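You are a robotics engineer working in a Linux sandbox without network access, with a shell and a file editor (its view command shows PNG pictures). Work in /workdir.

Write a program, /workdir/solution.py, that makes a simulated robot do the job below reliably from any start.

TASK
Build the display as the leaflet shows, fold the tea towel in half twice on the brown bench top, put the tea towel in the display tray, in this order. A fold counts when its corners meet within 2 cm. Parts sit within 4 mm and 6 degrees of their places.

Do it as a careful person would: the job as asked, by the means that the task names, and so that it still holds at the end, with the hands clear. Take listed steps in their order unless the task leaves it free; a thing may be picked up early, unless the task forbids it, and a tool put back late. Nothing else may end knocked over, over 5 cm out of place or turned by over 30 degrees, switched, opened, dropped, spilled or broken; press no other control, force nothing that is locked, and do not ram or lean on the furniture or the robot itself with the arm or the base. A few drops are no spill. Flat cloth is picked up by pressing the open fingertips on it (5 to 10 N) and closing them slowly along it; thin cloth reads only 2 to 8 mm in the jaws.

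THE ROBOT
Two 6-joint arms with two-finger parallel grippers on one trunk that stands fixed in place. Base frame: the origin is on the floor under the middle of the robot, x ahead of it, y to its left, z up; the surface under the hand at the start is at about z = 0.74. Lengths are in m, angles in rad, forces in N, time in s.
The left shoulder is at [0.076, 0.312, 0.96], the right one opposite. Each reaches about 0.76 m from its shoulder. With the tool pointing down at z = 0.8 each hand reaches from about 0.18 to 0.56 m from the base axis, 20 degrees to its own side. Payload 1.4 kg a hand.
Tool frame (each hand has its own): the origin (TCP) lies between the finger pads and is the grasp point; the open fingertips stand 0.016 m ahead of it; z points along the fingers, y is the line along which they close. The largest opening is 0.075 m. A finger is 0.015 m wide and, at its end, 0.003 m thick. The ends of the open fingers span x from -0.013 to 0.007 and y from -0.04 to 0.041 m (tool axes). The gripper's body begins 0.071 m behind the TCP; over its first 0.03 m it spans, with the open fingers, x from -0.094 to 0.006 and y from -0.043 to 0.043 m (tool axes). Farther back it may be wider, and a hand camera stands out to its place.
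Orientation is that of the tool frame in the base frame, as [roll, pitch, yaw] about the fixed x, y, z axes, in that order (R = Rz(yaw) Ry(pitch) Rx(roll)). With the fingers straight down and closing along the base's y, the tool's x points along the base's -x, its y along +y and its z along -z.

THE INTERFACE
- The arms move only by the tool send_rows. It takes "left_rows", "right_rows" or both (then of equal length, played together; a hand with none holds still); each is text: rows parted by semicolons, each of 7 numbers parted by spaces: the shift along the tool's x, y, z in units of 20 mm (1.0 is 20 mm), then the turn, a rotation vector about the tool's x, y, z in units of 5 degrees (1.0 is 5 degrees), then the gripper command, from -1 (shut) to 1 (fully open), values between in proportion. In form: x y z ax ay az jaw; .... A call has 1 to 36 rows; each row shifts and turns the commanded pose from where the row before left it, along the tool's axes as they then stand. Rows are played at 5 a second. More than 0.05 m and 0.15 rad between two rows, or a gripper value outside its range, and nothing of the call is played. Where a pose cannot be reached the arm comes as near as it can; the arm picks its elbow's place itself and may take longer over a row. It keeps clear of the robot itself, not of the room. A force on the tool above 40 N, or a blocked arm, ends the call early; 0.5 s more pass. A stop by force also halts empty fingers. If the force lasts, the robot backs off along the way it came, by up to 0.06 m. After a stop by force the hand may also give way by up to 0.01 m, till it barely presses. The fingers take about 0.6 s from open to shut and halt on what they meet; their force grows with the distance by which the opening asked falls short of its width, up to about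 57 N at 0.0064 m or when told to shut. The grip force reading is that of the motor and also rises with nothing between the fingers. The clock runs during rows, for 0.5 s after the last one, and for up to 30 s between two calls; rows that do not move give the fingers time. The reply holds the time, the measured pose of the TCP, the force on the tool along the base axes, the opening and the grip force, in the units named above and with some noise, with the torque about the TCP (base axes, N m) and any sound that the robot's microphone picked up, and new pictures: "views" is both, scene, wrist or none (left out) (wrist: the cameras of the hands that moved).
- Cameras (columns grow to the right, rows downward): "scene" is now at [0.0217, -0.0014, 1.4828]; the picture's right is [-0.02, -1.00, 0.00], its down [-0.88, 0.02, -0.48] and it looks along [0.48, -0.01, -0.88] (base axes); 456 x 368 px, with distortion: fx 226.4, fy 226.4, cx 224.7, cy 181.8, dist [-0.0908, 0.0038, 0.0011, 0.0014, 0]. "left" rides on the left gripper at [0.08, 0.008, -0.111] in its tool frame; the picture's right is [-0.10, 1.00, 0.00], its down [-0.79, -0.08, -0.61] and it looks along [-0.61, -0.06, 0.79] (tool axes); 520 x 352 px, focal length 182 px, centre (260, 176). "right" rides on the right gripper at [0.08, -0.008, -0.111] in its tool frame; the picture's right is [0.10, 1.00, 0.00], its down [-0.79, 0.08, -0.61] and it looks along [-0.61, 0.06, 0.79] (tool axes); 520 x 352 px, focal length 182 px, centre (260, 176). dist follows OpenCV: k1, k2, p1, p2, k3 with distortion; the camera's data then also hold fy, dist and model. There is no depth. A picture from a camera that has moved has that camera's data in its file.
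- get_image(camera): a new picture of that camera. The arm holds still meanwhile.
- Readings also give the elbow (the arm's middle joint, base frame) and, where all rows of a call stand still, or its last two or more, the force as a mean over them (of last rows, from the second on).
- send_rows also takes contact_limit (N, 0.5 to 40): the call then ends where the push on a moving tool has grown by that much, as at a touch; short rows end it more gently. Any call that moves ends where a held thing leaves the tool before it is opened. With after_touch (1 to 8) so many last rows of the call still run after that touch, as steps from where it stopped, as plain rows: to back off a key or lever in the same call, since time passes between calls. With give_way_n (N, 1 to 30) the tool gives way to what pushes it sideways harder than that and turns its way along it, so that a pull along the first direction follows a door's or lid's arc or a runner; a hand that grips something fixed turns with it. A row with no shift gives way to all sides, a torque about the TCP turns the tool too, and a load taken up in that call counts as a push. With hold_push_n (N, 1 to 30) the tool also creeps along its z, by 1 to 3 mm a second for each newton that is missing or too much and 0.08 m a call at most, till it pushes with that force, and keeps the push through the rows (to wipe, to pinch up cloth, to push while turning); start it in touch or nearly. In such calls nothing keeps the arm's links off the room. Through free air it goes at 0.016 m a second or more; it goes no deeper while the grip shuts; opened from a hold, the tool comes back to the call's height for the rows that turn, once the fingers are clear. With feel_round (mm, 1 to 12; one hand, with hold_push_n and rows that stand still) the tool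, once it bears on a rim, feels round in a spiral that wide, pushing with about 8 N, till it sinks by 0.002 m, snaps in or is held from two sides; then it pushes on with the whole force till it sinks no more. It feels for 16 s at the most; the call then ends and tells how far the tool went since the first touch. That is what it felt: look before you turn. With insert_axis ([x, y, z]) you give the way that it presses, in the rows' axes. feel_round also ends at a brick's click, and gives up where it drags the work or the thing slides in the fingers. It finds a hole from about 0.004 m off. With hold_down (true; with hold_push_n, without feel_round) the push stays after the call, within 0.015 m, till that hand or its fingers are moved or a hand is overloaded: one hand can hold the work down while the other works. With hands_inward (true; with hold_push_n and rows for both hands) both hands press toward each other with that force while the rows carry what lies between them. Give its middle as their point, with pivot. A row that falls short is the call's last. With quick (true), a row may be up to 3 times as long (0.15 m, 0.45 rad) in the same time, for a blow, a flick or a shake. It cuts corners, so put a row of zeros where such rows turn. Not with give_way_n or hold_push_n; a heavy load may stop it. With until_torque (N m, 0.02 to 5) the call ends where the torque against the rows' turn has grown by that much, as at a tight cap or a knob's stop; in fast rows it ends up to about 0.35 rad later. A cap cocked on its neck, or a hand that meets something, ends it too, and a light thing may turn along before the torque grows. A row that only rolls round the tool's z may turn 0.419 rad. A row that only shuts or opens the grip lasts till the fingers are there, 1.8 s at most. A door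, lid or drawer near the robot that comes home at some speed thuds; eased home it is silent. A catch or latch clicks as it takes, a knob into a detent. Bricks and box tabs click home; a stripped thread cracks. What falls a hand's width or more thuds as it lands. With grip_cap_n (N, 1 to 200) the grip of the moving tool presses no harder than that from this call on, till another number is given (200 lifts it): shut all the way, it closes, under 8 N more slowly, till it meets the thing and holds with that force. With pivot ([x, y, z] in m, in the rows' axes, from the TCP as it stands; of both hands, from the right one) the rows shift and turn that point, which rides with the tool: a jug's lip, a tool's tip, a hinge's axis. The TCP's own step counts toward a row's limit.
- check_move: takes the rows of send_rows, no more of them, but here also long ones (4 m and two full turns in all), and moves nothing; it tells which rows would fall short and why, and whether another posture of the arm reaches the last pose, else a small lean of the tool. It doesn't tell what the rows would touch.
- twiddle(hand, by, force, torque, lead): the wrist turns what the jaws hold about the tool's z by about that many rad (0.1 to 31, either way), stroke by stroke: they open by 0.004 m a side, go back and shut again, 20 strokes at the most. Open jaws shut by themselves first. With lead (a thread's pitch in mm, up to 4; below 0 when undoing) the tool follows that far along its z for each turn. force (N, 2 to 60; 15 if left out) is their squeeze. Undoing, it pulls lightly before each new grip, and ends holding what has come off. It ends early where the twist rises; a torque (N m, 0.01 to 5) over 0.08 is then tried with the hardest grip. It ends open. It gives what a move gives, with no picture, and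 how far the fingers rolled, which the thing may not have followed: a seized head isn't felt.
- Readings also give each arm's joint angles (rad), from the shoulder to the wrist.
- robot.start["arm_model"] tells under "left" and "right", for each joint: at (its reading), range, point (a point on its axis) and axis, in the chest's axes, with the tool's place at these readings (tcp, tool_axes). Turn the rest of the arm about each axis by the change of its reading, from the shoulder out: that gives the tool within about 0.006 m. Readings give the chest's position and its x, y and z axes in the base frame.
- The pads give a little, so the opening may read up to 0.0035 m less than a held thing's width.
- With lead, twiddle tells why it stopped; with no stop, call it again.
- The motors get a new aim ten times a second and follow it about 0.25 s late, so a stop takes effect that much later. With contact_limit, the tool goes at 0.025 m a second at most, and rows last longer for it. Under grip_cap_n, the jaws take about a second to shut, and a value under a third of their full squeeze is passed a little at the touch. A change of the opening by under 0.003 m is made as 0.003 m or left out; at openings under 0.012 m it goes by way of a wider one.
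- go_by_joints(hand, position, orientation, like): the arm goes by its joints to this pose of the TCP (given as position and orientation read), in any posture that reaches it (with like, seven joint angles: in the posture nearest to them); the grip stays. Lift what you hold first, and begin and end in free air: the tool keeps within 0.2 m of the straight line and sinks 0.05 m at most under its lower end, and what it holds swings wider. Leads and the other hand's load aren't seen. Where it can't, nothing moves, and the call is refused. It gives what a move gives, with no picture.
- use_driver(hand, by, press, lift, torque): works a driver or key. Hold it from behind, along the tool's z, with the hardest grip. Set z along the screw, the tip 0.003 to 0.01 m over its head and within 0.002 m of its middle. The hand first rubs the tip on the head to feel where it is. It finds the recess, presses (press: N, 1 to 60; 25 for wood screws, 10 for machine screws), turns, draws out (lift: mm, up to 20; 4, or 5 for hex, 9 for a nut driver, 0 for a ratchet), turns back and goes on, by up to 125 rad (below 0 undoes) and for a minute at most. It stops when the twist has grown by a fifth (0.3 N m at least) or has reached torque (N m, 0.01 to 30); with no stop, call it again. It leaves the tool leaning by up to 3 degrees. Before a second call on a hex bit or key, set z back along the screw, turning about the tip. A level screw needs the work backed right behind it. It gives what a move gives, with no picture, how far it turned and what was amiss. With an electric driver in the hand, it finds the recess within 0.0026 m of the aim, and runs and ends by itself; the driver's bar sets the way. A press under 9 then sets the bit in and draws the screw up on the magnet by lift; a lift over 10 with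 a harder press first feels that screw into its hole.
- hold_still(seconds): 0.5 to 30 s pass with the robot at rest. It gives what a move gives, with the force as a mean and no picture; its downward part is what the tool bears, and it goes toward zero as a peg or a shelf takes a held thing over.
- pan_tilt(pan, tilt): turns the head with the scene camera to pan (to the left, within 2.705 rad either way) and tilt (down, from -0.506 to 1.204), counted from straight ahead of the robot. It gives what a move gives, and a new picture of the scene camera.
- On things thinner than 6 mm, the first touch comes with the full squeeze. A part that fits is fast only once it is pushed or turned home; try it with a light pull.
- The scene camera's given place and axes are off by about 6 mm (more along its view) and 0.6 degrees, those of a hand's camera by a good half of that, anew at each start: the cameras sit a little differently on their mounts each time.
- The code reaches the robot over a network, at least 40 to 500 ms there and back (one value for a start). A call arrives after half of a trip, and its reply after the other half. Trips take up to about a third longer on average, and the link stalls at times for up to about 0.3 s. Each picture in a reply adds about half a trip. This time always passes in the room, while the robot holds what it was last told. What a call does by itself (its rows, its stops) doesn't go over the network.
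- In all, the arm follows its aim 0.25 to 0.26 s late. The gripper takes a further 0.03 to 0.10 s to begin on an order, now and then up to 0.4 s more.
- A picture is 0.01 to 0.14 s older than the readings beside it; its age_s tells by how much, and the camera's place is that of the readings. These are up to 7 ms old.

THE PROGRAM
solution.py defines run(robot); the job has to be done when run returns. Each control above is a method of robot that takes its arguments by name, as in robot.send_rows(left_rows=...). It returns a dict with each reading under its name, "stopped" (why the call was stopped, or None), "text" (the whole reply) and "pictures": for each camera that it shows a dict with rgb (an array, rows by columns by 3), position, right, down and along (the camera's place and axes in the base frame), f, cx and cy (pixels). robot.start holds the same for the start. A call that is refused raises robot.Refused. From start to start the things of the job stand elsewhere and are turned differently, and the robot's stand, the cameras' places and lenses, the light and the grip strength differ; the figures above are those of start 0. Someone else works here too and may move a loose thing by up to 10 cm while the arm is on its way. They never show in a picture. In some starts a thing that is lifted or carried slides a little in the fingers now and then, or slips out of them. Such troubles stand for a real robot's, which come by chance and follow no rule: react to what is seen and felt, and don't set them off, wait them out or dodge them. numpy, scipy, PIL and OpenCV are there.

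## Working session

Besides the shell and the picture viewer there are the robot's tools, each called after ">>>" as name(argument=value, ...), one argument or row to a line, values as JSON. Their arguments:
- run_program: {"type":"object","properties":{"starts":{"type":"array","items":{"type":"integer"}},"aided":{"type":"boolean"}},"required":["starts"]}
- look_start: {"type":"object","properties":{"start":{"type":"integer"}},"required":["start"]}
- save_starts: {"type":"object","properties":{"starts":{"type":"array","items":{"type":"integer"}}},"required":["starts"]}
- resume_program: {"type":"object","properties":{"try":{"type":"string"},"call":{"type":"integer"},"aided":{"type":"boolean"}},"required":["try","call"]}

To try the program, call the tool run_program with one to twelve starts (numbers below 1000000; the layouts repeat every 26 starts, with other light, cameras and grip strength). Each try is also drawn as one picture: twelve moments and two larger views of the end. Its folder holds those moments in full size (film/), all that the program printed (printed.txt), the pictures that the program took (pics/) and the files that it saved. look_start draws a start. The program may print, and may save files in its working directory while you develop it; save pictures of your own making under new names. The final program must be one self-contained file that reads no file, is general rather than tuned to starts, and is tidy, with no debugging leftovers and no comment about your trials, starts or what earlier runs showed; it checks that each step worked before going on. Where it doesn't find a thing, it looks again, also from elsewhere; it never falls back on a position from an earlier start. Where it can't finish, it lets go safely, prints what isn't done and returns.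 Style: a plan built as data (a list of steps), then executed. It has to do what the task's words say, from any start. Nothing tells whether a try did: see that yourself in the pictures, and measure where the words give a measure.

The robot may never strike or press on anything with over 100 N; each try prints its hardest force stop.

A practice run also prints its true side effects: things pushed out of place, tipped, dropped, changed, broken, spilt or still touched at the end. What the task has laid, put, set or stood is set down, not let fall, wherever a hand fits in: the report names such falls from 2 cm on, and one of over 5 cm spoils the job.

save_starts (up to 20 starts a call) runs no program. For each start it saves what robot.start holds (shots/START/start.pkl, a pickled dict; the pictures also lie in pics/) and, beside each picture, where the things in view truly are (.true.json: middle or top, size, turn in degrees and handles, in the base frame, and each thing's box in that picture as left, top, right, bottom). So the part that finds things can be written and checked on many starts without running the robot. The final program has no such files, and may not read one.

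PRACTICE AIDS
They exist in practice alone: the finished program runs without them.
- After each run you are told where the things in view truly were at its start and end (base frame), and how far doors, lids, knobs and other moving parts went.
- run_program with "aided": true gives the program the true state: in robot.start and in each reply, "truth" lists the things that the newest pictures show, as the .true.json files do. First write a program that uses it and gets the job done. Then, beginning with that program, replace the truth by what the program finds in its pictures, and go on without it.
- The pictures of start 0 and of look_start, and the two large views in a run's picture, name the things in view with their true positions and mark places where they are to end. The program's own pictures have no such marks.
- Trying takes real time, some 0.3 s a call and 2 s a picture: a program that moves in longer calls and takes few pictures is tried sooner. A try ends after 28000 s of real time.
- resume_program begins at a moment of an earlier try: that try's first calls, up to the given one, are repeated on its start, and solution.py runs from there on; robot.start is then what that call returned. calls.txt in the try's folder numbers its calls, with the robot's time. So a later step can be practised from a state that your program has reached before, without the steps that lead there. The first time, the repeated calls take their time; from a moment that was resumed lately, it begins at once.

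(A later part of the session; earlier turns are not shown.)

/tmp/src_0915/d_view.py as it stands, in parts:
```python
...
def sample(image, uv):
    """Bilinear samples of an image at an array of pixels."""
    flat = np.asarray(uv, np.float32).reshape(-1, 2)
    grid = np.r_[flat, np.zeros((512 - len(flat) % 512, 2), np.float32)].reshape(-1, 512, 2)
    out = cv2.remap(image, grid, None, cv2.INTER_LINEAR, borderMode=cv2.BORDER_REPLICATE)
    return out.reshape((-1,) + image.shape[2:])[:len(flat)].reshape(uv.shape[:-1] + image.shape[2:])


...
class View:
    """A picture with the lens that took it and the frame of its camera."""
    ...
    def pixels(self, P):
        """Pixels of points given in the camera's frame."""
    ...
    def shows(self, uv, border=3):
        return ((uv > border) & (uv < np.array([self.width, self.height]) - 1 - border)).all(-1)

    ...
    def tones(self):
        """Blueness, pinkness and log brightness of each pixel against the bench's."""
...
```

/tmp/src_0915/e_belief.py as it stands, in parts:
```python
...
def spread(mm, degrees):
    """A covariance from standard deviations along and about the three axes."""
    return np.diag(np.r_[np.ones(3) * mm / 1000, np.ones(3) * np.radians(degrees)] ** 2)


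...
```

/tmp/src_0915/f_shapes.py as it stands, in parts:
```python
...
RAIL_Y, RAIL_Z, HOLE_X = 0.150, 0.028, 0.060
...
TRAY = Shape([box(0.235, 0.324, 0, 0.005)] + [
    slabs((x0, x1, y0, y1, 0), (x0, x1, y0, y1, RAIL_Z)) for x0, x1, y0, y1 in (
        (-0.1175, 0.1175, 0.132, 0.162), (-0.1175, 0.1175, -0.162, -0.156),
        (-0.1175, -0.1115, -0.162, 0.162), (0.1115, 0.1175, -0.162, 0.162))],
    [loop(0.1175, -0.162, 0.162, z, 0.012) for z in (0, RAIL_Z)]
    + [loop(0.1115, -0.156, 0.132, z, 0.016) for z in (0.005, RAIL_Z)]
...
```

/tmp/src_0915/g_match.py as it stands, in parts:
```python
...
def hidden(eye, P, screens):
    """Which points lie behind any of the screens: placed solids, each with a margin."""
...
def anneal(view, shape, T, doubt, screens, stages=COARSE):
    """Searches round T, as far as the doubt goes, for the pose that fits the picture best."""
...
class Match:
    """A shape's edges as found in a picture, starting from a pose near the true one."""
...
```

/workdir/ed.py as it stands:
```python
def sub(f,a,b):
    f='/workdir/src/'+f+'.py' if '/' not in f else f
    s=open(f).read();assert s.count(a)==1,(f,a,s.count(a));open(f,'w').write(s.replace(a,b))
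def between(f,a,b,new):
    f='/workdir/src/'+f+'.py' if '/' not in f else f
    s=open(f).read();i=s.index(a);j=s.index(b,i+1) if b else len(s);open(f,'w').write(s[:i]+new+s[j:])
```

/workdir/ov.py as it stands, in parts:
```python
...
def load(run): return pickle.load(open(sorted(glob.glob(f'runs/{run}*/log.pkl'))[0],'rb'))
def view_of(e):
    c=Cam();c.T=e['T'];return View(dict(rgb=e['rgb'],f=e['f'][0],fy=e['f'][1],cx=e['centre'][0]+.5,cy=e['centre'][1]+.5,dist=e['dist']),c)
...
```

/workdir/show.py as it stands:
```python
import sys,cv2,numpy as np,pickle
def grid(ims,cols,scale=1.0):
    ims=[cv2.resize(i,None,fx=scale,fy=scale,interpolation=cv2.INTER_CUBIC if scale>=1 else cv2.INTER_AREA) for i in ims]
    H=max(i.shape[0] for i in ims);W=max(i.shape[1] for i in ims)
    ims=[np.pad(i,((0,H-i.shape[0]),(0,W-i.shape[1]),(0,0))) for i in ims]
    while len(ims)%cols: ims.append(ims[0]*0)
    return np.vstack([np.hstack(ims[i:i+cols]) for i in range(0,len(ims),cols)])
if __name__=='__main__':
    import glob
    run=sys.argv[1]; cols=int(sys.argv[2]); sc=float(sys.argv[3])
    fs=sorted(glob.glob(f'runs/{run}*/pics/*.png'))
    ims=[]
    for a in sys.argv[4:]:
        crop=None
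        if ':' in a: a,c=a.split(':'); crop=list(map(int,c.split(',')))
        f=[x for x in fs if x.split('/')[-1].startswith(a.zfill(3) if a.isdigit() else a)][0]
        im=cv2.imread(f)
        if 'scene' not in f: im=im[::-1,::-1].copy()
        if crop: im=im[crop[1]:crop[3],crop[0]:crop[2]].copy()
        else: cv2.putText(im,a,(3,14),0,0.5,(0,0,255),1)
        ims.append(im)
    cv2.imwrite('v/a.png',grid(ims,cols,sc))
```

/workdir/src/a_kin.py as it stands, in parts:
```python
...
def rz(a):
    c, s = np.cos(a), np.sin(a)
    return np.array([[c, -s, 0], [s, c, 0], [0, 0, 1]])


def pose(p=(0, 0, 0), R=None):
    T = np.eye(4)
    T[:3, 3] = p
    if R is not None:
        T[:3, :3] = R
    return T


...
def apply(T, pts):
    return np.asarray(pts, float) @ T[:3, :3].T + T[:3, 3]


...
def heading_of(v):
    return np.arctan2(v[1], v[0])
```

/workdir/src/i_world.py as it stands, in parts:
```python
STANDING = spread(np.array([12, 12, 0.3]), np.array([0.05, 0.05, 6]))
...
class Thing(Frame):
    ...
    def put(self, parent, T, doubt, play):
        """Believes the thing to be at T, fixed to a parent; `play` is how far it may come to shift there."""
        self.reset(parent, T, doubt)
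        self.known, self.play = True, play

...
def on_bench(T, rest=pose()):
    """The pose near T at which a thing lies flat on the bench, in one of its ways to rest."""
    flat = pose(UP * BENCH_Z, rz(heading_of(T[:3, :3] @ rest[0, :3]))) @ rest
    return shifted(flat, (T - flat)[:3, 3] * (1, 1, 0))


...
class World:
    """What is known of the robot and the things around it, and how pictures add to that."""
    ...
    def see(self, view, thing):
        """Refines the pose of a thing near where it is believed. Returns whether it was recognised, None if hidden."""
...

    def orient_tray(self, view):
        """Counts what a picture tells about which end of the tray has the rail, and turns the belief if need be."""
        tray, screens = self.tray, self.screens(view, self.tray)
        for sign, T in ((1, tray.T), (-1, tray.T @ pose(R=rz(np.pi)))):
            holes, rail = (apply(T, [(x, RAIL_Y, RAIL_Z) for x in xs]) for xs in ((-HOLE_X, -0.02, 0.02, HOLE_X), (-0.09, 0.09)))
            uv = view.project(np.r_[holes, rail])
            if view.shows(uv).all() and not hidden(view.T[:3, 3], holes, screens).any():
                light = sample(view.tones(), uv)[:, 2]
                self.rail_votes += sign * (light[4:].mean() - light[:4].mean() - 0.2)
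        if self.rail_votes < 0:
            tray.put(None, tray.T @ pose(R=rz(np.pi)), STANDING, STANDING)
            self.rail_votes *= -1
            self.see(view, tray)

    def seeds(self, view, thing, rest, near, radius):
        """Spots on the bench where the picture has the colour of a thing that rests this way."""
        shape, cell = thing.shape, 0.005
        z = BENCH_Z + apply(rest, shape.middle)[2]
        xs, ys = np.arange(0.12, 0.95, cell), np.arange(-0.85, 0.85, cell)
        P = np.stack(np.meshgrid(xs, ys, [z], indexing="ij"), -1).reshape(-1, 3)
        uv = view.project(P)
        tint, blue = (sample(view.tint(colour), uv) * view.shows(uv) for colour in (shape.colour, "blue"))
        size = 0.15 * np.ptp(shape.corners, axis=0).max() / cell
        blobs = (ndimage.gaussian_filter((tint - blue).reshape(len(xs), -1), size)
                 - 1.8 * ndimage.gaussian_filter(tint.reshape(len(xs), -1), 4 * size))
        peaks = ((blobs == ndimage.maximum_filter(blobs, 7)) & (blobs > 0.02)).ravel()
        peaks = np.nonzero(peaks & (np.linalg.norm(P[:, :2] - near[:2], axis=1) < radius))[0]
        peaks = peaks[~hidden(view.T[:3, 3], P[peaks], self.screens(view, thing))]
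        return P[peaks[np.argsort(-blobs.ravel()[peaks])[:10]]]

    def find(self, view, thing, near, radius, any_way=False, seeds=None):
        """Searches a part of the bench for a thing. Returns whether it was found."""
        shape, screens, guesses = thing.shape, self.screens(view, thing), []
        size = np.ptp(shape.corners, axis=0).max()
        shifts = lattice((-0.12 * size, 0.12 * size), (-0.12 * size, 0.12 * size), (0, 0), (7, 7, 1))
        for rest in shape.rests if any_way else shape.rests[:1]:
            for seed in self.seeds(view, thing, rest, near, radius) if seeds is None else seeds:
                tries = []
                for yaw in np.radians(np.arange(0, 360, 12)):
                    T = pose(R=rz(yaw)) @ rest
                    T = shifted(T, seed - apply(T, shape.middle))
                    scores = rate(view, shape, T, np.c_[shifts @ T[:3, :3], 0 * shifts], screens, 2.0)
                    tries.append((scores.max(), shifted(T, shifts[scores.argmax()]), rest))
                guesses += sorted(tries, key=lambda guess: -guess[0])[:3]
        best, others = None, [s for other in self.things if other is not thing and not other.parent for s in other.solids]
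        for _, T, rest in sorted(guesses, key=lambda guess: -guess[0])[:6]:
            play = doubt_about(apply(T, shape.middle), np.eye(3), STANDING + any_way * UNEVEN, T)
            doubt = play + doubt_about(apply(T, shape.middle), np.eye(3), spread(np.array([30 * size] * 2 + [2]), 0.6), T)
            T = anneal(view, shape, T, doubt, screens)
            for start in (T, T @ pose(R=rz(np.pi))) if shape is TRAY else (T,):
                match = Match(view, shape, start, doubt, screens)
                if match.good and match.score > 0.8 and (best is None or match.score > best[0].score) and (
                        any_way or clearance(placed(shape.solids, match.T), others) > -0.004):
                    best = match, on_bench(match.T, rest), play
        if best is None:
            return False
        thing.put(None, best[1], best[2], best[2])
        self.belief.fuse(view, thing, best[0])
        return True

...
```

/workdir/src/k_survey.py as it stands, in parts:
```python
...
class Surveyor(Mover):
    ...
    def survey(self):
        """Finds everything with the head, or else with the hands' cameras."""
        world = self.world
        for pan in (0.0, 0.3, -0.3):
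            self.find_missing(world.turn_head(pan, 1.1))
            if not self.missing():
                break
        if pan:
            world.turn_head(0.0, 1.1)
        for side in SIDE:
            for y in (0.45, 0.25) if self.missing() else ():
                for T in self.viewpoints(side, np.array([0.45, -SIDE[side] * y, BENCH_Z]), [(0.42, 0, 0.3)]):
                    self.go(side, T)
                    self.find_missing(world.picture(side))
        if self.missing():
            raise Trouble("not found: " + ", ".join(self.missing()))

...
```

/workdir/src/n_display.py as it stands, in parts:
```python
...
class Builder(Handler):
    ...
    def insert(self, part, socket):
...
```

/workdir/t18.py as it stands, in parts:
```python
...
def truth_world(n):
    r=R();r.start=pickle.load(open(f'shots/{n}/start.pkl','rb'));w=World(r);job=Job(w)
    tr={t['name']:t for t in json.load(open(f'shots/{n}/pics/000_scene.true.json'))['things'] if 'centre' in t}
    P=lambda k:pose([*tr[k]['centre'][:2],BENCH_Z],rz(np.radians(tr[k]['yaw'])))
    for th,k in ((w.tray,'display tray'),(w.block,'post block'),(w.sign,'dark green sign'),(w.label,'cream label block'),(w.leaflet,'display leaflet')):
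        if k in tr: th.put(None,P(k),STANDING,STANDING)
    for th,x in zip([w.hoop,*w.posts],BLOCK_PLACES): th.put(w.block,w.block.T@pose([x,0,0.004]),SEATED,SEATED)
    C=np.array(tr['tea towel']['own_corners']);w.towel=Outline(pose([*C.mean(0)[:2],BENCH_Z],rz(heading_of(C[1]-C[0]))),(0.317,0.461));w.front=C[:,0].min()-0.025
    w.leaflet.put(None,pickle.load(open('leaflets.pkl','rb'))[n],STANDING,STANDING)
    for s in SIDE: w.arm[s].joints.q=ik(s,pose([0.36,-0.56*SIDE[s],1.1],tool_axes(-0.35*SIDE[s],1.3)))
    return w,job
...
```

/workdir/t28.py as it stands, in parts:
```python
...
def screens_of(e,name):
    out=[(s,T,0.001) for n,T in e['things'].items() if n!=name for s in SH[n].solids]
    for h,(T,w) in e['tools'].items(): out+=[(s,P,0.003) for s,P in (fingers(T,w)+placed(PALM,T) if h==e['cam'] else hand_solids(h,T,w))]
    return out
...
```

```bash
cd /workdir && cat src/e_belief.py src/f_shapes.py src/g_match.py; cat ov.py lib.py ed.py
```

```text
def step(d):
    """The pose of a small shift and turn."""
    return pose(d[:3], rot(d[3:]))


def twist_map(T):
    """Turns a small shift and turn in a frame's own axes into a twist in the base frame."""
    R = T[:3, :3]
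    return np.block([[R, np.cross(T[:3, 3], R.T).T], [np.zeros((3, 3)), R]])


def spread(mm, degrees):
    """A covariance from standard deviations along and about the three axes."""
    return np.diag(np.r_[np.ones(3) * mm / 1000, np.ones(3) * np.radians(degrees)] ** 2)


class Frame:
    """A pose that hangs on a parent frame and is known up to six small errors."""

    def __init__(self, belief, parent, local, doubt):
        self.belief, self.parent, self.local = belief, parent, local
        self.slot = belief.enrol(self)
        belief.forget(self, doubt)

    @property
    def T(self):
        return self.parent.T @ self.local if self.parent else self.local

    def twist(self):
        J = self.parent.twist() if self.parent else np.zeros((6, len(self.belief.cov)))
        J[:, self.slot] += twist_map(self.T)
        return J

    def nudge(self, d):
        self.local = self.local @ step(d)

    def reset(self, parent, T, doubt):
        self.parent, self.local = parent, inv(parent.T) @ T if parent else T
        self.belief.forget(self, doubt)


class Joints(Frame):
    """The tool's frame as the joints give it; its six errors are their offsets."""

    def __init__(self, belief, side, q):
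        self.side, self.q = side, q
        base = Frame(belief, None, pose(), spread(15, 0.05))
        super().__init__(belief, base, np.zeros(6), np.diag(np.radians([0.25, 1, 1.7, 3, 1.2, 2.5]) ** 2))
        belief.assume(np.linalg.solve(twist_map(self.T), self.twist())[:3], 0.003)

    @property
    def T(self):
        return self.parent.T @ fk(self.side, self.q + self.local)

    def twist(self):
        J, back = self.parent.twist(), inv(self.T)
        for k in range(6):
            D = self.parent.T @ fk(self.side, self.q + self.local + np.eye(6)[k] * 1e-6) @ back
            J[:, self.slot.start + k] = np.r_[D[:3, 3], D[2, 1], D[0, 2], D[1, 0]] / 1e-6
        return J

    def nudge(self, d):
        self.local = self.local + d


def edge_errors(view, C, points, uv, normals):
    """How far model points miss their measured edges, and how that changes with the model's pose."""
    P = apply(C, points)
    here = view.pixels(P)
    slide = np.stack([((view.pixels(P + C[:3, k] * 1e-5) - here) * normals).sum(1) / 1e-5 for k in range(3)], 1)
    return ((uv - here) * normals).sum(1), np.c_[slide, np.cross(points, slide)]


class Belief:
    """One Gaussian over the errors of all frames: arms, cameras and things."""

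    def __init__(self):
        self.frames, self.cov = [], np.zeros((0, 0))

    def enrol(self, frame):
        self.frames.append(frame)
        self.cov = np.pad(self.cov, (0, 6))
        return slice(len(self.cov) - 6, len(self.cov))

    def forget(self, frame, doubt, keep=0.0):
        """Keeps only a share of what is known about a frame's own error, and adds doubt."""
        self.cov[frame.slot] *= keep
        self.cov[:, frame.slot] *= keep
        self.cov[frame.slot, frame.slot] += doubt

    def assume(self, A, sigma):
        """Takes it that the errors, weighed by the rows of A, cancel to within sigma."""
        PA = self.cov @ A.T
        self.cov = self.cov - PA @ np.linalg.solve(A @ PA + np.eye(len(A)) * sigma ** 2, PA.T)

    def lever(self, frame, other):
        """How the errors move a frame against another one, in its own axes."""
        return np.linalg.solve(twist_map(frame.T), frame.twist() - other.twist())

    def between(self, frame, other):
        A = self.lever(frame, other)
        return A @ self.cov @ A.T

    def fuse(self, view, frame, match, limit=np.inf):
        """Takes measured edges in, unless they surprise by more than the limit."""
        before = [f.local for f in self.frames]
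        prior, x = np.linalg.inv(self.cov), np.zeros(len(self.cov))
        for _ in range(4):
            r, G = edge_errors(view, inv(view.T) @ frame.T, match.points, match.uv, match.normals)
            A, W = self.lever(frame, view.camera), match.weights[:, None]
            H = prior + A.T @ (G.T @ (G * W)) @ A
            dx = np.linalg.solve(H, A.T @ ((G * W).T @ r) - prior @ x)
            x += dx
            for f in self.frames:
                f.nudge(dx[f.slot])
        self.surprise = x @ prior @ x
        if not self.surprise < limit:
            for f, local in zip(self.frames, before):
                f.local = local
            return False
        cov = np.linalg.inv(H)
        self.cov = (cov + cov.T) / 2
        return True


def stroke(a, b, radius=0.0, spacing=0.005):
    """Edge points along a line, as rows of place, tangent and the radius of a rod around it."""
    length = np.linalg.norm(np.subtract(b, a))
    count = max(2, round((length - 0.004) / spacing))
    t = np.linspace(0.002 / length, 1 - 0.002 / length, 2 * count + 1)[1::2, None]
    return np.c_[a + np.subtract(b, a) * t, np.tile([*unit(np.subtract(b, a)), radius], (count, 1))]


def circle(T, size, radius=0.0, count=16):
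    a = np.arange(count) * 2 * np.pi / count
    out = np.c_[np.cos(a), np.sin(a), 0 * a]
    return np.c_[apply(T, out * size), np.cross(UP, out) @ T[:3, :3].T, np.full(count, radius)]


def loop(x, y0, y1, z, spacing=0.005):
    corners = [(-x, y0, z), (x, y0, z), (x, y1, z), (-x, y1, z)]
    return np.vstack([stroke(corners[k - 1], corners[k], 0, spacing) for k in range(4)])


def creases(solid, spacing=0.005):
    return np.vstack([stroke(a, b, 0, spacing) for a, b in solid.edges])


def dowel_edges(z0, z1):
    return np.vstack([stroke((0, 0, z0), (0, 0, z1), s * DOWEL, 0.004) for s in (-1, 1)])


def lattice(x, y, z, counts):
    axes = [np.linspace(low, high, n) for (low, high), n in zip((x, y, z), counts)]
    return np.stack(np.meshgrid(*axes), -1).reshape(-1, 3)


class Shape:
    """A kind of thing in its own frame (origin under its middle): bodies, edges, colour, ways to rest, dark pits."""

    def __init__(self, solids, edges, colour, core, rests=(), pits=np.zeros((0, 3))):
        self.solids, self.edges, self.colour, self.core, self.pits = solids, np.vstack(edges), colour, core, pits
        self.corners = np.vstack([s.corners for s in solids])
        self.middle = (self.corners.min(0) + self.corners.max(0)) / 2
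        self.rests = [pose([0, 0, -(self.corners @ R[2]).min()], R) for R in (np.eye(3), *rests)]

    def outline(self, eye):
        """The edge points that the shape itself does not hide from an eye, and their tangents."""
        P, tangents = self.edges[:, :3], self.edges[:, 3:6]
        aside = np.cross(tangents, P - eye)
        P = P + aside * self.edges[:, 6:] / (np.linalg.norm(aside, axis=1, keepdims=True) + 1e-9)
        seen = ~np.any([s.hides(eye, P, -0.0009) for s in self.solids], 0)
        return P[seen], tangents[seen]


BENCH_Z = 0.74
DOWEL = 0.006
RAIL_Y, RAIL_Z, HOLE_X = 0.150, 0.028, 0.060
RING = pose([0, 0, 0.057], rx(np.pi / 2))
FLAT = (rx(np.pi / 2), rx(-np.pi / 2))
LABEL_BODY, SIGN_BODY, BLOCK_BODY = box(0.07, 0.012, 0, 0.046), box(0.17, 0.02, 0, 0.05), box(0.17, 0.05, 0, 0.022)

LABEL = Shape([LABEL_BODY], [creases(LABEL_BODY, 0.004)], "cream",
              lattice((-0.03, 0.03), (-0.003, 0.003), (0.004, 0.042), (5, 2, 3)), FLAT)
SIGN = Shape([SIGN_BODY], [creases(SIGN_BODY), circle(pose([0, 0, 0.05]), 0.0064)], "green",
             lattice((-0.08, 0.08), (-0.006, 0.006), (0.004, 0.046), (8, 2, 2)), FLAT)
BLOCK = Shape([BLOCK_BODY], [creases(BLOCK_BODY)], "khaki",
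              lattice((-0.08, 0.08), (-0.02, 0.02), (0.004, 0.018), (8, 2, 2)))
POST = Shape([rod((0, 0, 0), (0, 0, 0.11), DOWEL, 12)],
             [dowel_edges(0, 0.11)] + [circle(pose([0, 0, z]), 0.0053, 0, 12) for z in (0, 0.11)], "dark wood",
             lattice((0, 0), (0, 0), (0.005, 0.105), (1, 1, 14)), FLAT[:1])
HOOP = Shape([rod((0, -0.004, 0.057), (0, 0.004, 0.057), 0.03, 16), rod((0, 0, 0), (0, 0, 0.028), DOWEL, 12)],
             [circle(RING, 0.027, s * 0.004, 36) for s in (-1, 1)] + [dowel_edges(0, 0.028), circle(pose(), 0.0053, 0, 12)],
             "pink", circle(RING, 0.015, 0, 12)[:, :3], FLAT)
TRAY = Shape([box(0.235, 0.324, 0, 0.005)] + [
    slabs((x0, x1, y0, y1, 0), (x0, x1, y0, y1, RAIL_Z)) for x0, x1, y0, y1 in (
        (-0.1175, 0.1175, 0.132, 0.162), (-0.1175, 0.1175, -0.162, -0.156),
        (-0.1175, -0.1115, -0.162, 0.162), (0.1115, 0.1175, -0.162, 0.162))],
    [loop(0.1175, -0.162, 0.162, z, 0.012) for z in (0, RAIL_Z)]
    + [loop(0.1115, -0.156, 0.132, z, 0.016) for z in (0.005, RAIL_Z)]
    + [loop(0.036, RAIL_Y - 0.0066, RAIL_Y + 0.0066, RAIL_Z, 0.004)]
    + [circle(pose([s * HOLE_X, RAIL_Y, RAIL_Z]), 0.0063) for s in (-1, 1)], "pine",
    lattice((-0.1, 0.1), (-0.145, 0.125), (0.015, 0.015), (5, 6, 1)),
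    pits=np.array([(x, RAIL_Y, RAIL_Z) for x in (-HOLE_X, -0.025, 0, 0.025, HOLE_X)]))
LEAFLET = Shape([slabs((-0.21, 0.21, -0.097, 0.097, 0), (-0.21, 0.21, -0.004, 0.004, 0.265))],
                [loop(0.21, -0.097, 0.097, 0, 0.01)]
                + [stroke((x, y, 0), (x, y / 2, 0.135), 0, 0.01) for x in (-0.21, 0.21) for y in (-0.097, 0.097)],
                "cream", lattice((-0.2, 0.2), (-0.08, 0.08), (0.03, 0.03), (10, 3, 1)))
BENCH = [(slabs((0.1, 1.1, -1.0, 1.0, BENCH_Z - 0.1), (0.1, 1.1, -1.0, 1.0, BENCH_Z - 0.004)), pose())]
BEAM = [(slabs((-0.12, 0.158, -0.42, 0.42, 0.815), (-0.12, 0.158, -0.42, 0.42, 0.892)), pose()),
        (rod((-0.03, 0, 0.89), (-0.03, 0, 1.45), 0.05), pose())]


# Stages of a search, each with the picture's blur in pixels and the number of poses tried.
COARSE = ((2.0, 900), (2.0, 400), (1.2, 400), (1.2, 300), (0.7, 300))
FINE = ((1.2, 1200), (1.2, 400), (0.7, 400), (0.7, 300))


def hidden(eye, P, screens):
    """Which points lie behind any of the screens: placed solids, each with a margin."""
    out = np.zeros(len(P), bool)
    if len(P):
        middle = P.mean(0)
        ray, size = middle - eye, np.linalg.norm(P - middle, axis=1).max()
        for solid, T, grow in screens:
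            c = apply(T, solid.middle) - eye
            if np.linalg.norm(c - ray * np.clip(c @ ray / (ray @ ray), 0, 1)) < solid.radius + size + grow:
                back = inv(T)
                out |= solid.hides(apply(back, eye), apply(back, P), grow)
    return out


def in_sight(view, shape, T, screens):
    """The edge points and tangents of a placed shape that the picture should show."""
    eye = view.T[:3, 3]
    P, tangents = shape.outline(apply(inv(T), eye))
    world = apply(T, P)
    keep = view.shows(view.project(world)) & ~hidden(eye, world, screens)
    return P[keep], tangents[keep]


def rate(view, shape, T, steps, screens, blur):
    """How well edges and colour fit the picture after each of these small steps from T."""
    P, tangents = in_sight(view, shape, T, screens)
    if len(P) < 8:
        return np.zeros(len(steps))
    every = 1 + len(P) // 90
    P, tangents = P[::every], tangents[::every]
    core, pits = (some[~hidden(view.T[:3, 3], apply(T, some), screens)] for some in (shape.core, shape.pits))
    C = inv(view.T) @ T
    R = C[:3, :3] @ Rotation.from_rotvec(steps[:, 3:]).as_matrix()
    t = apply(C, steps[:, :3])[:, None]
    uv, normals = view.across(P @ R.transpose(0, 2, 1) + t, tangents @ R.transpose(0, 2, 1))
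    along, aside = view.contrast(uv, normals, blur)
    score = (np.tanh(np.maximum(along - aside, 0) * (blur + 0.6) / 25) * view.shows(uv)).mean(1)
    if len(core):
        uv = view.pixels(core @ R.transpose(0, 2, 1) + t)
        score += 0.7 * (sample(view.tint(shape.colour), uv) * view.shows(uv)).mean(1)
    if len(pits):
        uv = view.pixels(pits @ R.transpose(0, 2, 1) + t)
        score += 0.5 * (np.tanh(np.maximum(0.3 - sample(view.tones(), uv)[..., 2], 0)) * view.shows(uv)).mean(1)
    return score


def anneal(view, shape, T, doubt, screens, stages=COARSE):
    """Searches round T, as far as the doubt goes, for the pose that fits the picture best."""
    rng = np.random.default_rng(0)
    mean, cov, weigh = np.zeros(6), doubt, np.linalg.inv(doubt)
    for blur, count in stages:
        steps = rng.standard_normal((count, 6)) @ np.linalg.cholesky(cov).T
        steps[0] = 0
        score = rate(view, shape, T @ step(mean), steps, screens, blur)
        score -= 0.004 * np.einsum("ni,ij,nj->n", steps + mean, weigh, steps + mean)
        best = steps[np.argsort(-score)[:25]]
        mean, cov = mean + best[:3].mean(0), 0.8 * np.cov(best.T) + 0.1 * cov
    return T @ step(mean)


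class Match:
    """A shape's edges as found in a picture, starting from a pose near the true one."""

    def __init__(self, view, shape, T, doubt, screens):
        self.T, self.quality, self.count, self.score, self.good = T, 0.0, 0, 0.0, False
        prior, x = np.linalg.inv(doubt), np.zeros(6)
        for reach in (4, 3, 2, 1.5):
            self.points, tangents = in_sight(view, shape, self.T, screens)
            if len(self.points) < 8:
                self.count = 0
                return
            C = inv(view.T) @ self.T
            uv, self.normals = view.across(apply(C, self.points), tangents @ C[:3, :3].T)
            self.uv, trust = self.nearest_edges(view, uv, self.normals, reach)
            self.count = len(uv)
            worth = min(1.0, 60 / self.count) / 0.6 ** 2
            for _ in range(3):
                r, G = edge_errors(view, inv(view.T) @ self.T, self.points, self.uv, self.normals)
                self.weights = worth * trust / (1 + (r / (0.3 * reach)) ** 2)
                W = self.weights[:, None]
                dx = np.linalg.solve(prior + G.T @ (G * W), (G * W).T @ r - prior @ x)
                self.T, x = self.T @ step(dx), x + dx
        self.quality = np.mean((np.abs(r) < 0.8) * np.minimum(1, 2 * trust))
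        self.score = rate(view, shape, self.T, np.zeros((1, 6)), screens, 0.7)[0]
        self.good = self.count >= 15 and self.quality > 0.45 and self.score > 0.6

    @property
    def merit(self):
        return self.score + 0.6 * self.quality

    @staticmethod
    def nearest_edges(view, uv, normals, reach):
        """The likeliest edge along each normal, and how far it can be trusted."""
        offsets = np.arange(-reach - 0.5, reach + 0.6, 0.5)
        line = uv[:, None] + normals[:, None] * offsets[:, None]
        beside = np.c_[normals[:, 1], -normals[:, 0]][:, None] * 0.8
        along, aside = np.mean([view.contrast(line + k * beside, normals[:, None], 0.6) for k in (-1, 0, 1)], 0)
        inner = along[:, 1:-1]
        peaks = (inner >= along[:, :-2]) & (inner > along[:, 2:]) & (inner > 1.3 * aside[:, 1:-1])
        merit = peaks * np.sqrt(inner) * np.exp(-0.5 * (offsets[1:-1] / reach) ** 2)
        rows, k = np.arange(len(uv)), merit.argmax(1) + 1
        a, b, c = along[rows, k - 1], along[rows, k], along[rows, k + 1]
        shift = offsets[k] + 0.5 * np.clip(0.5 * (a - c) / np.minimum(a - 2 * b + c, -1e-6), -1, 1)
        return uv + normals * shift[:, None], (merit.max(1) > 0) * np.clip((b - 3) / 15, 0, 1)
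"""ov.py RUN cols scale n[:x0,y0,x1,y1]...  (n = call number, or a-b range); no n: list notes. RAW=1: no overlay"""
from lib import *
import os
SH={'leaflet':LEAFLET,'tray':TRAY,'post block':BLOCK,'sign':SIGN,'label':LABEL,'hoop':HOOP,'first post':POST,'second post':POST}
class Cam: pass
def load(run): return pickle.load(open(sorted(glob.glob(f'runs/{run}*/log.pkl'))[0],'rb'))
def view_of(e):
    c=Cam();c.T=e['T'];return View(dict(rgb=e['rgb'],f=e['f'][0],fy=e['f'][1],cx=e['centre'][0]+.5,cy=e['centre'][1]+.5,dist=e['dist']),c)
def draw(e,scale,crop=None):
    v=view_of(e);im=cv2.resize(e['rgb'][:,:,::-1],None,fx=scale,fy=scale,interpolation=cv2.INTER_CUBIC)
    if not os.environ.get('RAW'):
        for name,T in e['things'].items():
            P,_=SH[name].outline(apply(inv(T),v.T[:3,3]));uv=v.project(apply(T,P))
            for p in np.rint((uv[v.shows(uv)]+.5)*scale-.5).astype(int): cv2.circle(im,tuple(map(int,p)),int(scale>1.9),(0,255,0),-1)
        for pts in (e.get('extra') or []):
            uv=v.project(np.atleast_2d(pts))
            for p in np.rint((uv[v.shows(uv)]+.5)*scale-.5).astype(int): cv2.circle(im,tuple(map(int,p)),1,(0,0,255),-1)
    if e['cam']!='scene': im=im[::-1,::-1]
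    if crop: x0,y0,x1,y1=[int(c*scale) for c in crop];im=im[y0:y1,x0:x1]
    im=im.copy();cv2.putText(im,'%d %s'%(e['n'],e['cam']),(3,12),0,0.45,(0,0,255),1);return im
if __name__=='__main__':
    if len(sys.argv)<=3:
        lo,hi=map(int,sys.argv[2].split('-')) if len(sys.argv)>2 else (0,9999)
        for e in load(sys.argv[1]):
            if lo<=e['n']<=hi: print(e['n'],e['cam'][0],'; '.join(e['notes']))
        sys.exit()
    ims=[]
    for run in sys.argv[1].split(','):
        L=load(run)
        for a in sys.argv[4:]:
            a,*c=a.split(':');crop=list(map(int,c[0].split(','))) if c else None
            if a.startswith('L'): sel=L[-int(a[1:]):][:1]
            else: lo,hi=(list(map(int,a.split('-')))*2)[:2];sel=[e for e in L if lo<=e['n']<=hi]
            ims+=[draw(e,float(sys.argv[3]),crop) for e in sel]
    cv2.imwrite('v/a.png',grid(ims,int(sys.argv[2]),1))
import glob,pickle,json,sys
for _f in sorted(glob.glob('/workdir/src/*.py')): exec(compile(open(_f).read(),_f,'exec'))
from show import grid
np.set_printoptions(precision=3,suppress=True,linewidth=180)
def wire(v,solids,scale=2,flip=True,col=(0,255,0)):
    im=cv2.resize(v.rgb[:,:,::-1].astype(np.uint8),None,fx=scale,fy=scale,interpolation=cv2.INTER_CUBIC)
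    for s,T in solids:
        P=apply(inv(v.T)@T,s.skin);P=P[P[:,2]>0.01]
        if len(P)<3: continue
        uv=np.clip((v.pixels(P)+0.5)*scale-0.5,-5000,5000)
        cv2.polylines(im,[cv2.convexHull(np.rint(uv).astype(np.int32))],True,col,1)
    return im[::-1,::-1].copy() if flip else im
def load_state(run,n):
    names={k:v for k,v in globals().items() if isinstance(v,(type,Shape))};names['spy']=None
    class U(pickle.Unpickler):
        def persistent_load(s,k): return names[k]
    return U(open(glob.glob(f'/workdir/runs/{run}*/state_{n}.pkl')[0],'rb')).load()
def who(job,side,q,ignore=()):
    arm=job.arm[side];o=job.arm[OTHER[side]];mine=arm.solids(q,arm.width);held=[s for t in job.held(side) for s in placed(t.shape.solids,arm.tool_at(q)@t.local)]
    groups={t.name:t.solids for t in job.world.things if t not in job.held(side) and t not in ignore};groups.update(bench=BENCH,beam=BEAM,other=o.solids(o.q,o.width))
    out={k:round(clearance(mine[:-1]+held,g),4) for k,g in groups.items()};out['self']=round(clearance(mine[:-3]+held,mine[-1:]),4)
    return {k:float(v) for k,v in out.items() if v<0.03}
def sub(f,a,b):
    f='/workdir/src/'+f+'.py' if '/' not in f else f
    s=open(f).read();assert s.count(a)==1,(f,a,s.count(a));open(f,'w').write(s.replace(a,b))
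def between(f,a,b,new):
    f='/workdir/src/'+f+'.py' if '/' not in f else f
    s=open(f).read();i=s.index(a);j=s.index(b,i+1) if b else len(s);open(f,'w').write(s[:i]+new+s[j:])
```

```bash
cd /workdir && ls runs | tail -20; python3 ov.py 029_start81; cat runs/029_start81*/printed.txt
```

```text
023_start9
024_start0
024_start12
024_start3
024_start9
025_start9
026_start0
026_start12
026_start3
026_start9
027_start12
028_start12
029_start13
029_start29
029_start3
029_start39
029_start55
029_start65
029_start81
029_start91
3 l 
5 r 
6 s 
8 l post block True q0.90 s1.26 n95|q0.90 s1.29 n96 u3 [-2  3  0] yaw 0 tilt 0/0; sign True q0.80 s0.70 n20|q0.80 s0.70 n20 u3 [-1 -2  0] yaw -0 tilt 0/0; label True q0.95 s1.44 n84|q0.95 s1.44 n84 u1 [ 1 -1  0] yaw 0 tilt 0/0; hoop True q0.95 s1.52 n39|q0.95 s1.52 n39 u2 [ 1 -1 -1] yaw 2 tilt 1/0; second post True q0.87 s1.32 n56|q0.87 s1.32 n56 u4 [ 1 -1  0] yaw -88 tilt 2/0
10 l post block True q0.98 s1.36 n117|q0.97 s1.36 n117 u2 [-1  0  0] yaw 1 tilt 0/0; sign True q1.00 s0.98 n102|q1.00 s0.98 n102 u2 [0 0 0] yaw -0 tilt 0/0; label True q0.88 s1.46 n84|q0.88 s1.46 n84 u0 [0 0 0] yaw 0 tilt 0/0; hoop True q0.82 s1.39 n32|q0.82 s1.39 n32 u1 [0 1 0] yaw 1 tilt 0/0; first post True q0.70 s1.36 n56|q0.79 s1.34 n56 u1 [-1  0  0] yaw -89 tilt 1/0; second post True q0.89 s1.40 n56|q0.89 s1.40 n56 u10 [0 0 0] yaw -89 tilt 0/0
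12 l post block True q0.94 s1.29 n77|q0.94 s1.29 n77 u2 [-1  0  0] yaw 1 tilt 0/0; sign True q0.85 s1.08 n62|q0.80 s1.08 n61 u58 [-2  1 -1] yaw -2 tilt 0/0; label True q0.95 s1.59 n87|q0.94 s1.58 n87 u16 [ 1 -2  0] yaw -1 tilt 0/0; hoop True q0.92 s1.43 n39|q0.92 s1.42 n39 u10 [ 3 -3  0] yaw 1 tilt 1/0; second post True q0.97 s1.43 n36|q0.97 s1.43 n36 u9 [ 2 -2  0] yaw -89 tilt 1/0
14 l post block True q1.00 s1.40 n119|q1.00 s1.40 n119 u10 [ 1 -2  0] yaw 1 tilt 0/0; label True q0.87 s1.42 n85|q0.87 s1.42 n85 u5 [ 1 -1  0] yaw -1 tilt 0/0; hoop True q0.89 s1.46 n28|q0.89 s1.46 n28 u4 [ 1 -2  0] yaw 1 tilt 1/0; first post True q0.89 s1.30 n54|q0.88 s1.30 n54 u11 [ 2 -1 -1] yaw -90 tilt 0/0; second post True q0.93 s1.38 n56|q0.93 s1.38 n56 u3 [ 1 -1  0] yaw -90 tilt 1/0
16 l post block True q0.96 s1.36 n96|q0.96 s1.36 n96 u1 [ 2 -2  0] yaw 0 tilt 0/0; label True q0.93 s1.55 n85|q0.93 s1.55 n85 u2 [1 0 0] yaw -0 tilt 0/0; hoop True q0.93 s1.45 n40|q0.93 s1.45 n40 u1 [ 1 -1  0] yaw 1 tilt 1/0; second post True q0.96 s1.40 n56|q0.96 s1.40 n56 u0 [ 1 -1  0] yaw -90 tilt 1/0
18 r tray True q0.56 s0.94 n255|q0.56 s0.94 n255 u5 [  9 -20   0] yaw -0 tilt 0/0
20 r tray True q0.52 s1.10 n231|q0.49 s1.10 n241 u6 [  8 -18   0] yaw -0 tilt 0/0
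22 r tray True q0.76 s1.44 n160|q0.71 s1.42 n160 u8 [ 10 -19   0] yaw 0 tilt 0/0
24 r tray True q0.57 s1.26 n192|q0.58 s1.26 n193 u5 [ 10 -19   0] yaw 0 tilt 0/0
26 r tray True q0.55 s0.82 n199|q0.52 s0.82 n199 u1 [ 10 -19   0] yaw 0 tilt 0/0
27 s tray True q0.63 s1.55 n206|q0.63 s1.55 n205 u3 [ 11 -20   0] yaw 0 tilt 0/0
30 r tray True q0.63 s1.47 n173|q0.64 s1.46 n173 u5 [ 10 -20   0] yaw 0 tilt 0/0
32 r tray True q0.66 s1.42 n137|q0.66 s1.41 n137 u6 [ 10 -20   0] yaw -0 tilt 0/0
43 r tray True q0.59 s0.78 n147|q0.52 s0.73 n151 u10 [ 4 52  0] yaw 0 tilt 0/0
44 s tray False q0.31 s1.12 n224|q0.42 s1.25 n217 u10 [ 4 52  0] yaw 0 tilt 0/0
46 r tray True q0.61 s1.05 n126|q0.67 s1.11 n133 u3 [ 2 53  0] yaw 0 tilt 0/0
48 r tray True q0.53 s0.98 n99|q0.59 s1.03 n105 u6 [ 2 53  0] yaw -0 tilt 0/0
55 r tray True q0.72 s1.16 n132|q0.76 s1.19 n135 u12 [-3 15  0] yaw -0 tilt 0/0
56 s tray True q0.47 s1.33 n268|q0.49 s1.33 n268 u0 [-3 14  0] yaw -0 tilt 0/0
58 r tray True q0.69 s1.16 n124|q0.73 s1.18 n121 u4 [-3 14  0] yaw -1 tilt 0/0
60 r tray True q0.64 s1.09 n100|q0.64 s1.09 n106 u1 [-3 14  0] yaw -1 tilt 0/0
66 r tray True q0.75 s1.20 n133|q0.75 s1.20 n133 u3 [-2 -4  0] yaw -0 tilt 0/0
67 s tray True q0.46 s1.25 n265|q0.47 s1.23 n266 u4 [-3 -1  0] yaw 0 tilt 0/0
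69 r tray True q0.59 s1.14 n126|q0.63 s1.14 n127 u3 [-3  0  0] yaw 0 tilt 0/0
71 r tray True q0.72 s1.16 n100|q0.74 s1.22 n100 u3 [-3 -1  0] yaw 0 tilt 0/0
77 r tray True q0.58 s1.15 n127|q0.74 s1.19 n126 u1 [-2 -1  0] yaw -0 tilt 0/0
77 Trouble('the tray does not get to its place') < move_tray:1676 < <lambda>:2023 < experiment:2144 < run:2117
calls 77 sim 146s real 125s
```

```bash
cd /workdir && python3 ov.py 029_start81 3 1 6 18-27
```

```text
(no output)
```

View /workdir/v/a.png

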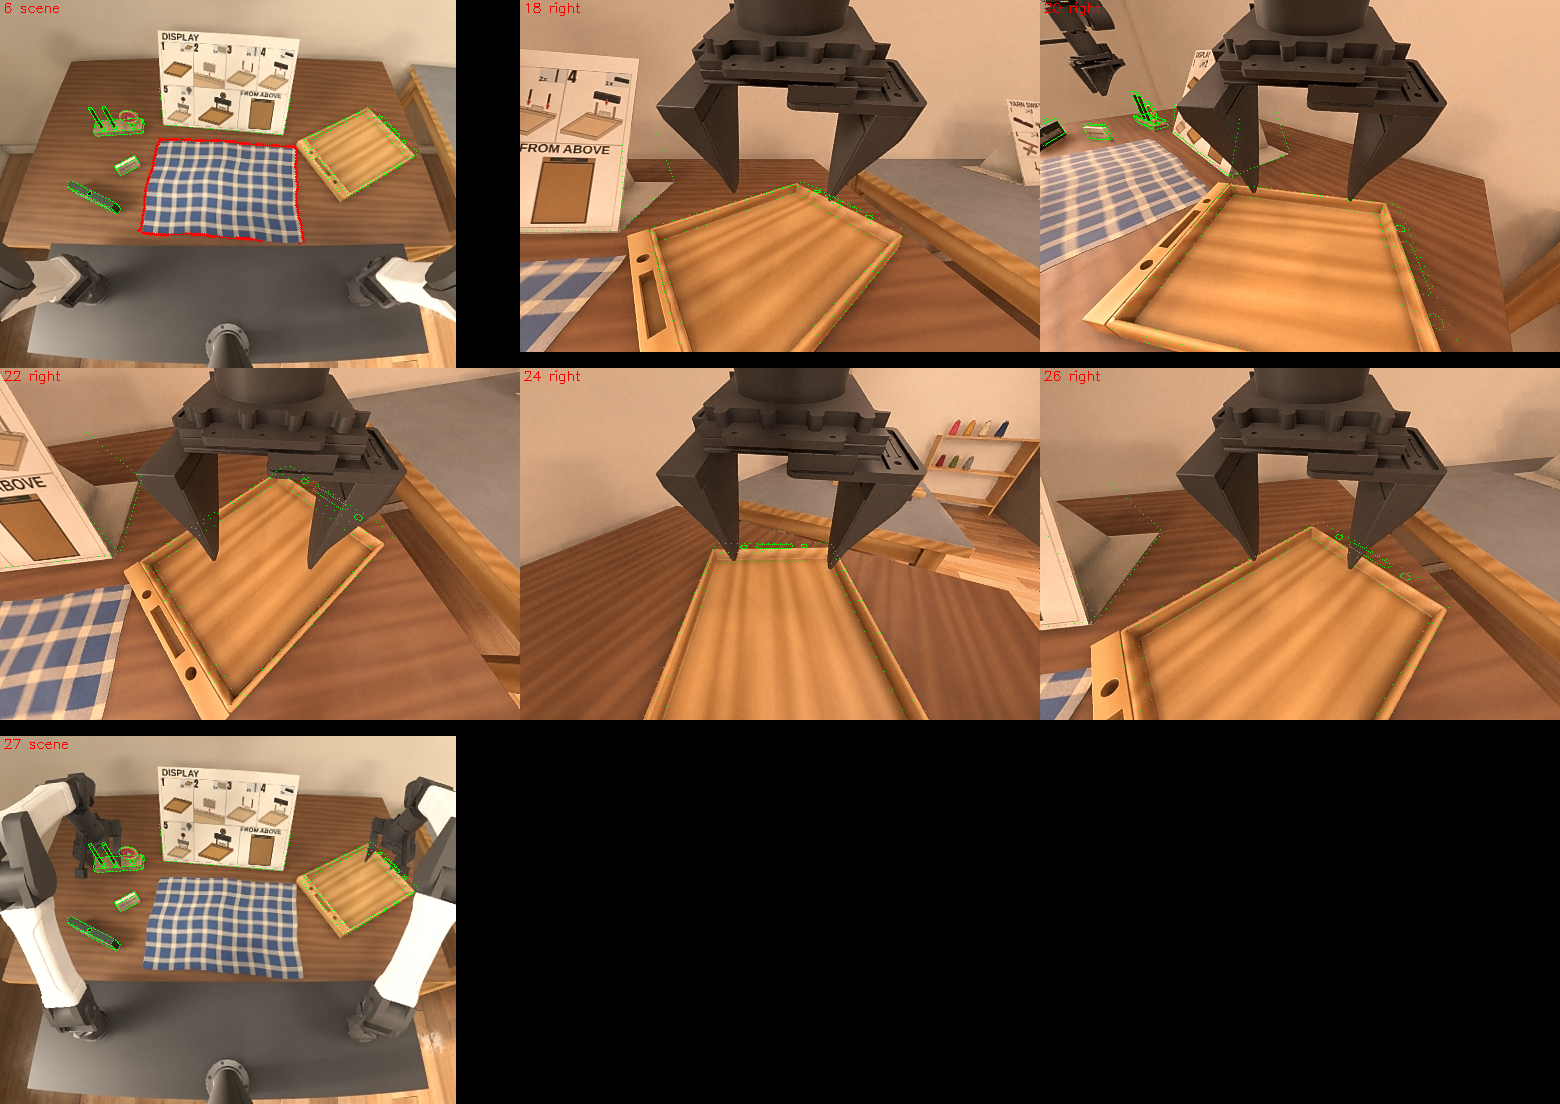

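```bash
cd /workdir && cat > /tmp/e.py <<'EOF'
import sys;sys.path.insert(0,'/workdir')
from ed import *
sub('f_shapes','rests=(), pits=np.zeros((0, 3))):','rests=(), pits=np.zeros((0, 2, 3))):')
sub('f_shapes','bodies, edges, colour, ways to rest, dark pits."""','bodies, edges, colour and points that have it,\n    ways to rest, and dark pits, each with a light point beside it."""')
sub('f_shapes','pits=np.array([(x, RAIL_Y, RAIL_Z) for x in (-HOLE_X, -0.025, 0, 0.025, HOLE_X)]))',
 'pits=np.array([[(s * x, RAIL_Y, RAIL_Z) for x in pair] for s in (-1, 1) for pair in ((HOLE_X, 0.08), (0.025, 0.09), (0.008, 0.1))]))')
sub('g_match','''    core, pits = (some[~hidden(view.T[:3, 3], apply(T, some), screens)] for some in (shape.core, shape.pits))
''','''    core, pits = (some[~hidden(view.T[:3, 3], apply(T, marks), screens)]
                  for some, marks in ((shape.core, shape.core), (shape.pits, shape.pits[:, 0])))
''')
sub('g_match','''        uv = view.pixels(pits @ R.transpose(0, 2, 1) + t)
        score += 0.5 * (np.tanh(np.maximum(0.3 - sample(view.tones(), uv)[..., 2], 0)) * view.shows(uv)).mean(1)
''','''        uv = np.array([view.pixels(pits[:, k] @ R.transpose(0, 2, 1) + t) for k in (0, 1)])
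        dark, light = np.minimum(sample(view.tones(), uv)[..., 2], 0.6)
        score += 0.5 * (np.tanh(np.maximum(light - dark, 0)) * view.shows(uv).all(0)).mean(1)
''')
between('i_world','    def orient_tray','    def seeds','''    def orient_tray(self, view):
        """Counts what a picture tells about which end of the tray has the rail, and turns the belief if need be."""
        tray, screens = self.tray, self.screens(view, self.tray)
        doubt = self.belief.between(tray, view.camera) + spread(np.array([3, 10, 0.5]), np.array([0.2, 0.2, 1]))
        kept, turned = (Match(view, TRAY, anneal(view, TRAY, T, doubt, screens), doubt, screens)
                        for T in (tray.T, tray.T @ pose([0, -0.012, 0], rz(np.pi))))
        self.rail_votes += kept.merit - turned.merit
        if self.rail_votes < 0:
            tray.put(None, on_bench(turned.T), STANDING, STANDING)
            self.rail_votes *= -1
            self.see(view, tray)

''')
sub('i_world','''            for start in (T, T @ pose(R=rz(np.pi))) if shape is TRAY else (T,):
''','''            for start in [T] + [T @ pose([0, y, 0], rz(np.pi)) for y in (0, -0.024) if shape is TRAY]:
''')
EOF
python3 /tmp/e.py; cat t28.py | head -40; ls shots | head -40
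```

```text
from ov import *
import lib
def screens_of(e,name):
    out=[(s,T,0.001) for n,T in e['things'].items() if n!=name for s in SH[n].solids]
    for h,(T,w) in e['tools'].items(): out+=[(s,P,0.003) for s,P in (fingers(T,w)+placed(PALM,T) if h==e['cam'] else hand_solids(h,T,w))]
    return out
def ann(stages):
    def f(view, shape, T, doubt, screens):
        rng = np.random.default_rng(0)
        mean, cov, weigh = np.zeros(6), doubt, np.linalg.inv(doubt)
        for blur, count, back in stages:
            steps = rng.standard_normal((count, 6)) @ np.linalg.cholesky(cov+back*doubt).T
            steps[0] = 0
            score = rate(view, shape, T @ step(mean), steps, screens, blur)
            score -= 0.004 * np.einsum("ni,ij,nj->n", steps + mean, weigh, steps + mean)
            best = steps[np.argsort(-score)[:25]]
            mean, cov = mean + best[:3].mean(0), 0.8 * np.cov(best.T) + 0.1 * cov
        return T @ step(mean)
    return f
def M(a): return lambda v,sh,S,d,sc: Match(v,sh,a(v,sh,S,2*d,sc),d,sc)
def shift_search(v,sh,T,sc,r=4):
    g=lattice((-r,r),(-r,r),(0,0),(2*r+1,2*r+1,1))/v.f[0]
    D=inv(T)@v.T;steps=np.array([np.r_[X[:3,3],rotvec(X[:3,:3])] for X in (D@pose(R=rot(a))@inv(D) for a in g)])
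    s=rate(v,sh,T,steps,sc,0.7)-0.002*(g**2).sum(1)*v.f[0]**2/4
    return T@step(steps[s.argmax()])
def two(v,sh,S,d,sc):
    m=M(anneal)(v,sh,S,d,sc)
    T=shift_search(v,sh,m.T,sc)
    if gap(T,m.T)[1]>1e-4:
        m2=Match(v,sh,T,d,sc)
        if m2.merit>m.merit: return m2
    return m
fine=ann([(1.2,1200,0),(1.2,400,0),(0.7,400,0),(0.7,300,0)])
def both(v,sh,S,d,sc): return max([M(anneal)(v,sh,S,d,sc),M(fine)(v,sh,S,d,sc)],key=lambda m:m.merit)
def again(v,sh,S,d,sc):
    m=M(anneal)(v,sh,S,d,sc)
    return max([m,M(ann([(0.7,1200,0),(0.7,400,0),(0.7,300,0)]))(v,sh,m.T,d/3,sc)],key=lambda m:m.merit)
V=[M(anneal),M(fine),M(ann([(2,900,0),(1.2,600,0.1),(0.7,900,0.1),(0.7,400,0),(0.7,300,0)])),two,both,again]
if __name__=='__main__':
  rng=np.random.default_rng(0);res=[];tm=np.zeros(len(V))
0
1
10
11
12
13
14
15
16
17
18
19
2
20
21
22
23
24
25
3
4
5
6
7
8
9
```

```bash
cd /workdir && cat > t35.py <<'EOF'
# tray finding on saved starts: error of find(), and the vote margin
from lib import *
class R:
    def __init__(s,st): s.start=st
for n in map(int,sys.argv[1:]):
    st=pickle.load(open(f'shots/{n}/start.pkl','rb'));tr=json.load(open(glob.glob(f'shots/{n}/**/*scene*.true.json',recursive=True)[0]))
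    tr=tr if isinstance(tr,list) else tr['things']
    t=[t for t in tr if t['name']=='display tray']
    w=World(R(st));v=View(st['pictures']['scene'],w.head)
    ok=w.find(v,w.tray,np.array([0.45,0,0.74]),0.72)
    if ok:
        y0=np.degrees(heading_of(w.tray.T[:3,0]));w.orient_tray(v)
        print(n,((w.tray.middle-t[0]['centre'])*1000).round() if t else None,'yaw',round(y0),round(np.degrees(heading_of(w.tray.T[:3,0]))),t and t[0]['yaw'],'votes %.2f'%w.rail_votes)
    else: print(n,'not found',bool(t))
EOF
(OMP_NUM_THREADS=1 python3 t35.py $(seq 0 12) > /tmp/a1 2>&1 &  OMP_NUM_THREADS=1 python3 t35.py $(seq 13 25) > /tmp/a2 2>&1; wait; cat /tmp/a1 /tmp/a2)
cat > t36.py <<'EOF'
from ov import *
from t28 import screens_of
for e in load('029_start81'):
    if e['n'] in (6,18,20,22,24,26,27):
        v=view_of(e);T=e['things']['tray'];sc=screens_of(e,'tray');d=spread(np.array([4,11,1]),np.array([0.4,0.4,1]))
        print(e['n'],[round(Match(v,TRAY,anneal(v,TRAY,S,d,sc),d,sc).merit,2) for S in (T,T@pose([0,-0.012,0],rz(np.pi)))])
EOF
python3 t36.py
```

```text
0 [-5. 12. -0.] yaw -53 -53 -53.0 votes 0.32
1 [-10.   0.  -0.] yaw 26 26 26.0 votes 0.26
2 not found True
3 not found True
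4 not found True
5 [-38. -56.  -0.] yaw -176 -176 94.0 votes 0.09
6 not found True
7 [-12. -70.  -0.] yaw -151 -151 119.0 votes 0.22
8 [ 2. -2. -0.] yaw 3 3 3.0 votes 0.50
9 [ 2.  4. -0.] yaw -95 -95 -95.0 votes 0.33
10 [8. 0. 0.] yaw -90 -90 -89.0 votes 0.37
11 [-3.  2. -0.] yaw -13 -13 -12.0 votes 0.47
12 [-16.  -1.   0.] yaw 80 80 85.0 votes 0.39
13 [ 5.  1. -0.] yaw -71 -71 -71.0 votes 0.18
14 [-55. -45.  -0.] yaw -4 -4 86.0 votes 0.04
15 not found True
16 not found True
17 not found True
18 [-11.  10.   0.] yaw 42 42 43.0 votes 0.47
19 not found True
20 not found True
21 not found True
22 [11. 15. -0.] yaw 81 81 81.0 votes 0.53
23 [-18.   9.  -0.] yaw -93 -93 -94.0 votes 0.31
24 [ 1. -1. -0.] yaw 67 67 67.0 votes 0.49
25 [-2.  7. -0.] yaw -53 -53 -53.0 votes 0.11
6 [np.float64(1.76), np.float64(2.2)]
18 [np.float64(1.16), np.float64(1.61)]
20 [np.float64(1.05), np.float64(1.93)]
22 [np.float64(1.89), np.float64(2.35)]
24 [np.float64(1.47), np.float64(1.78)]
26 [np.float64(0.92), np.float64(1.36)]
27 [np.float64(1.72), np.float64(2.19)]
```

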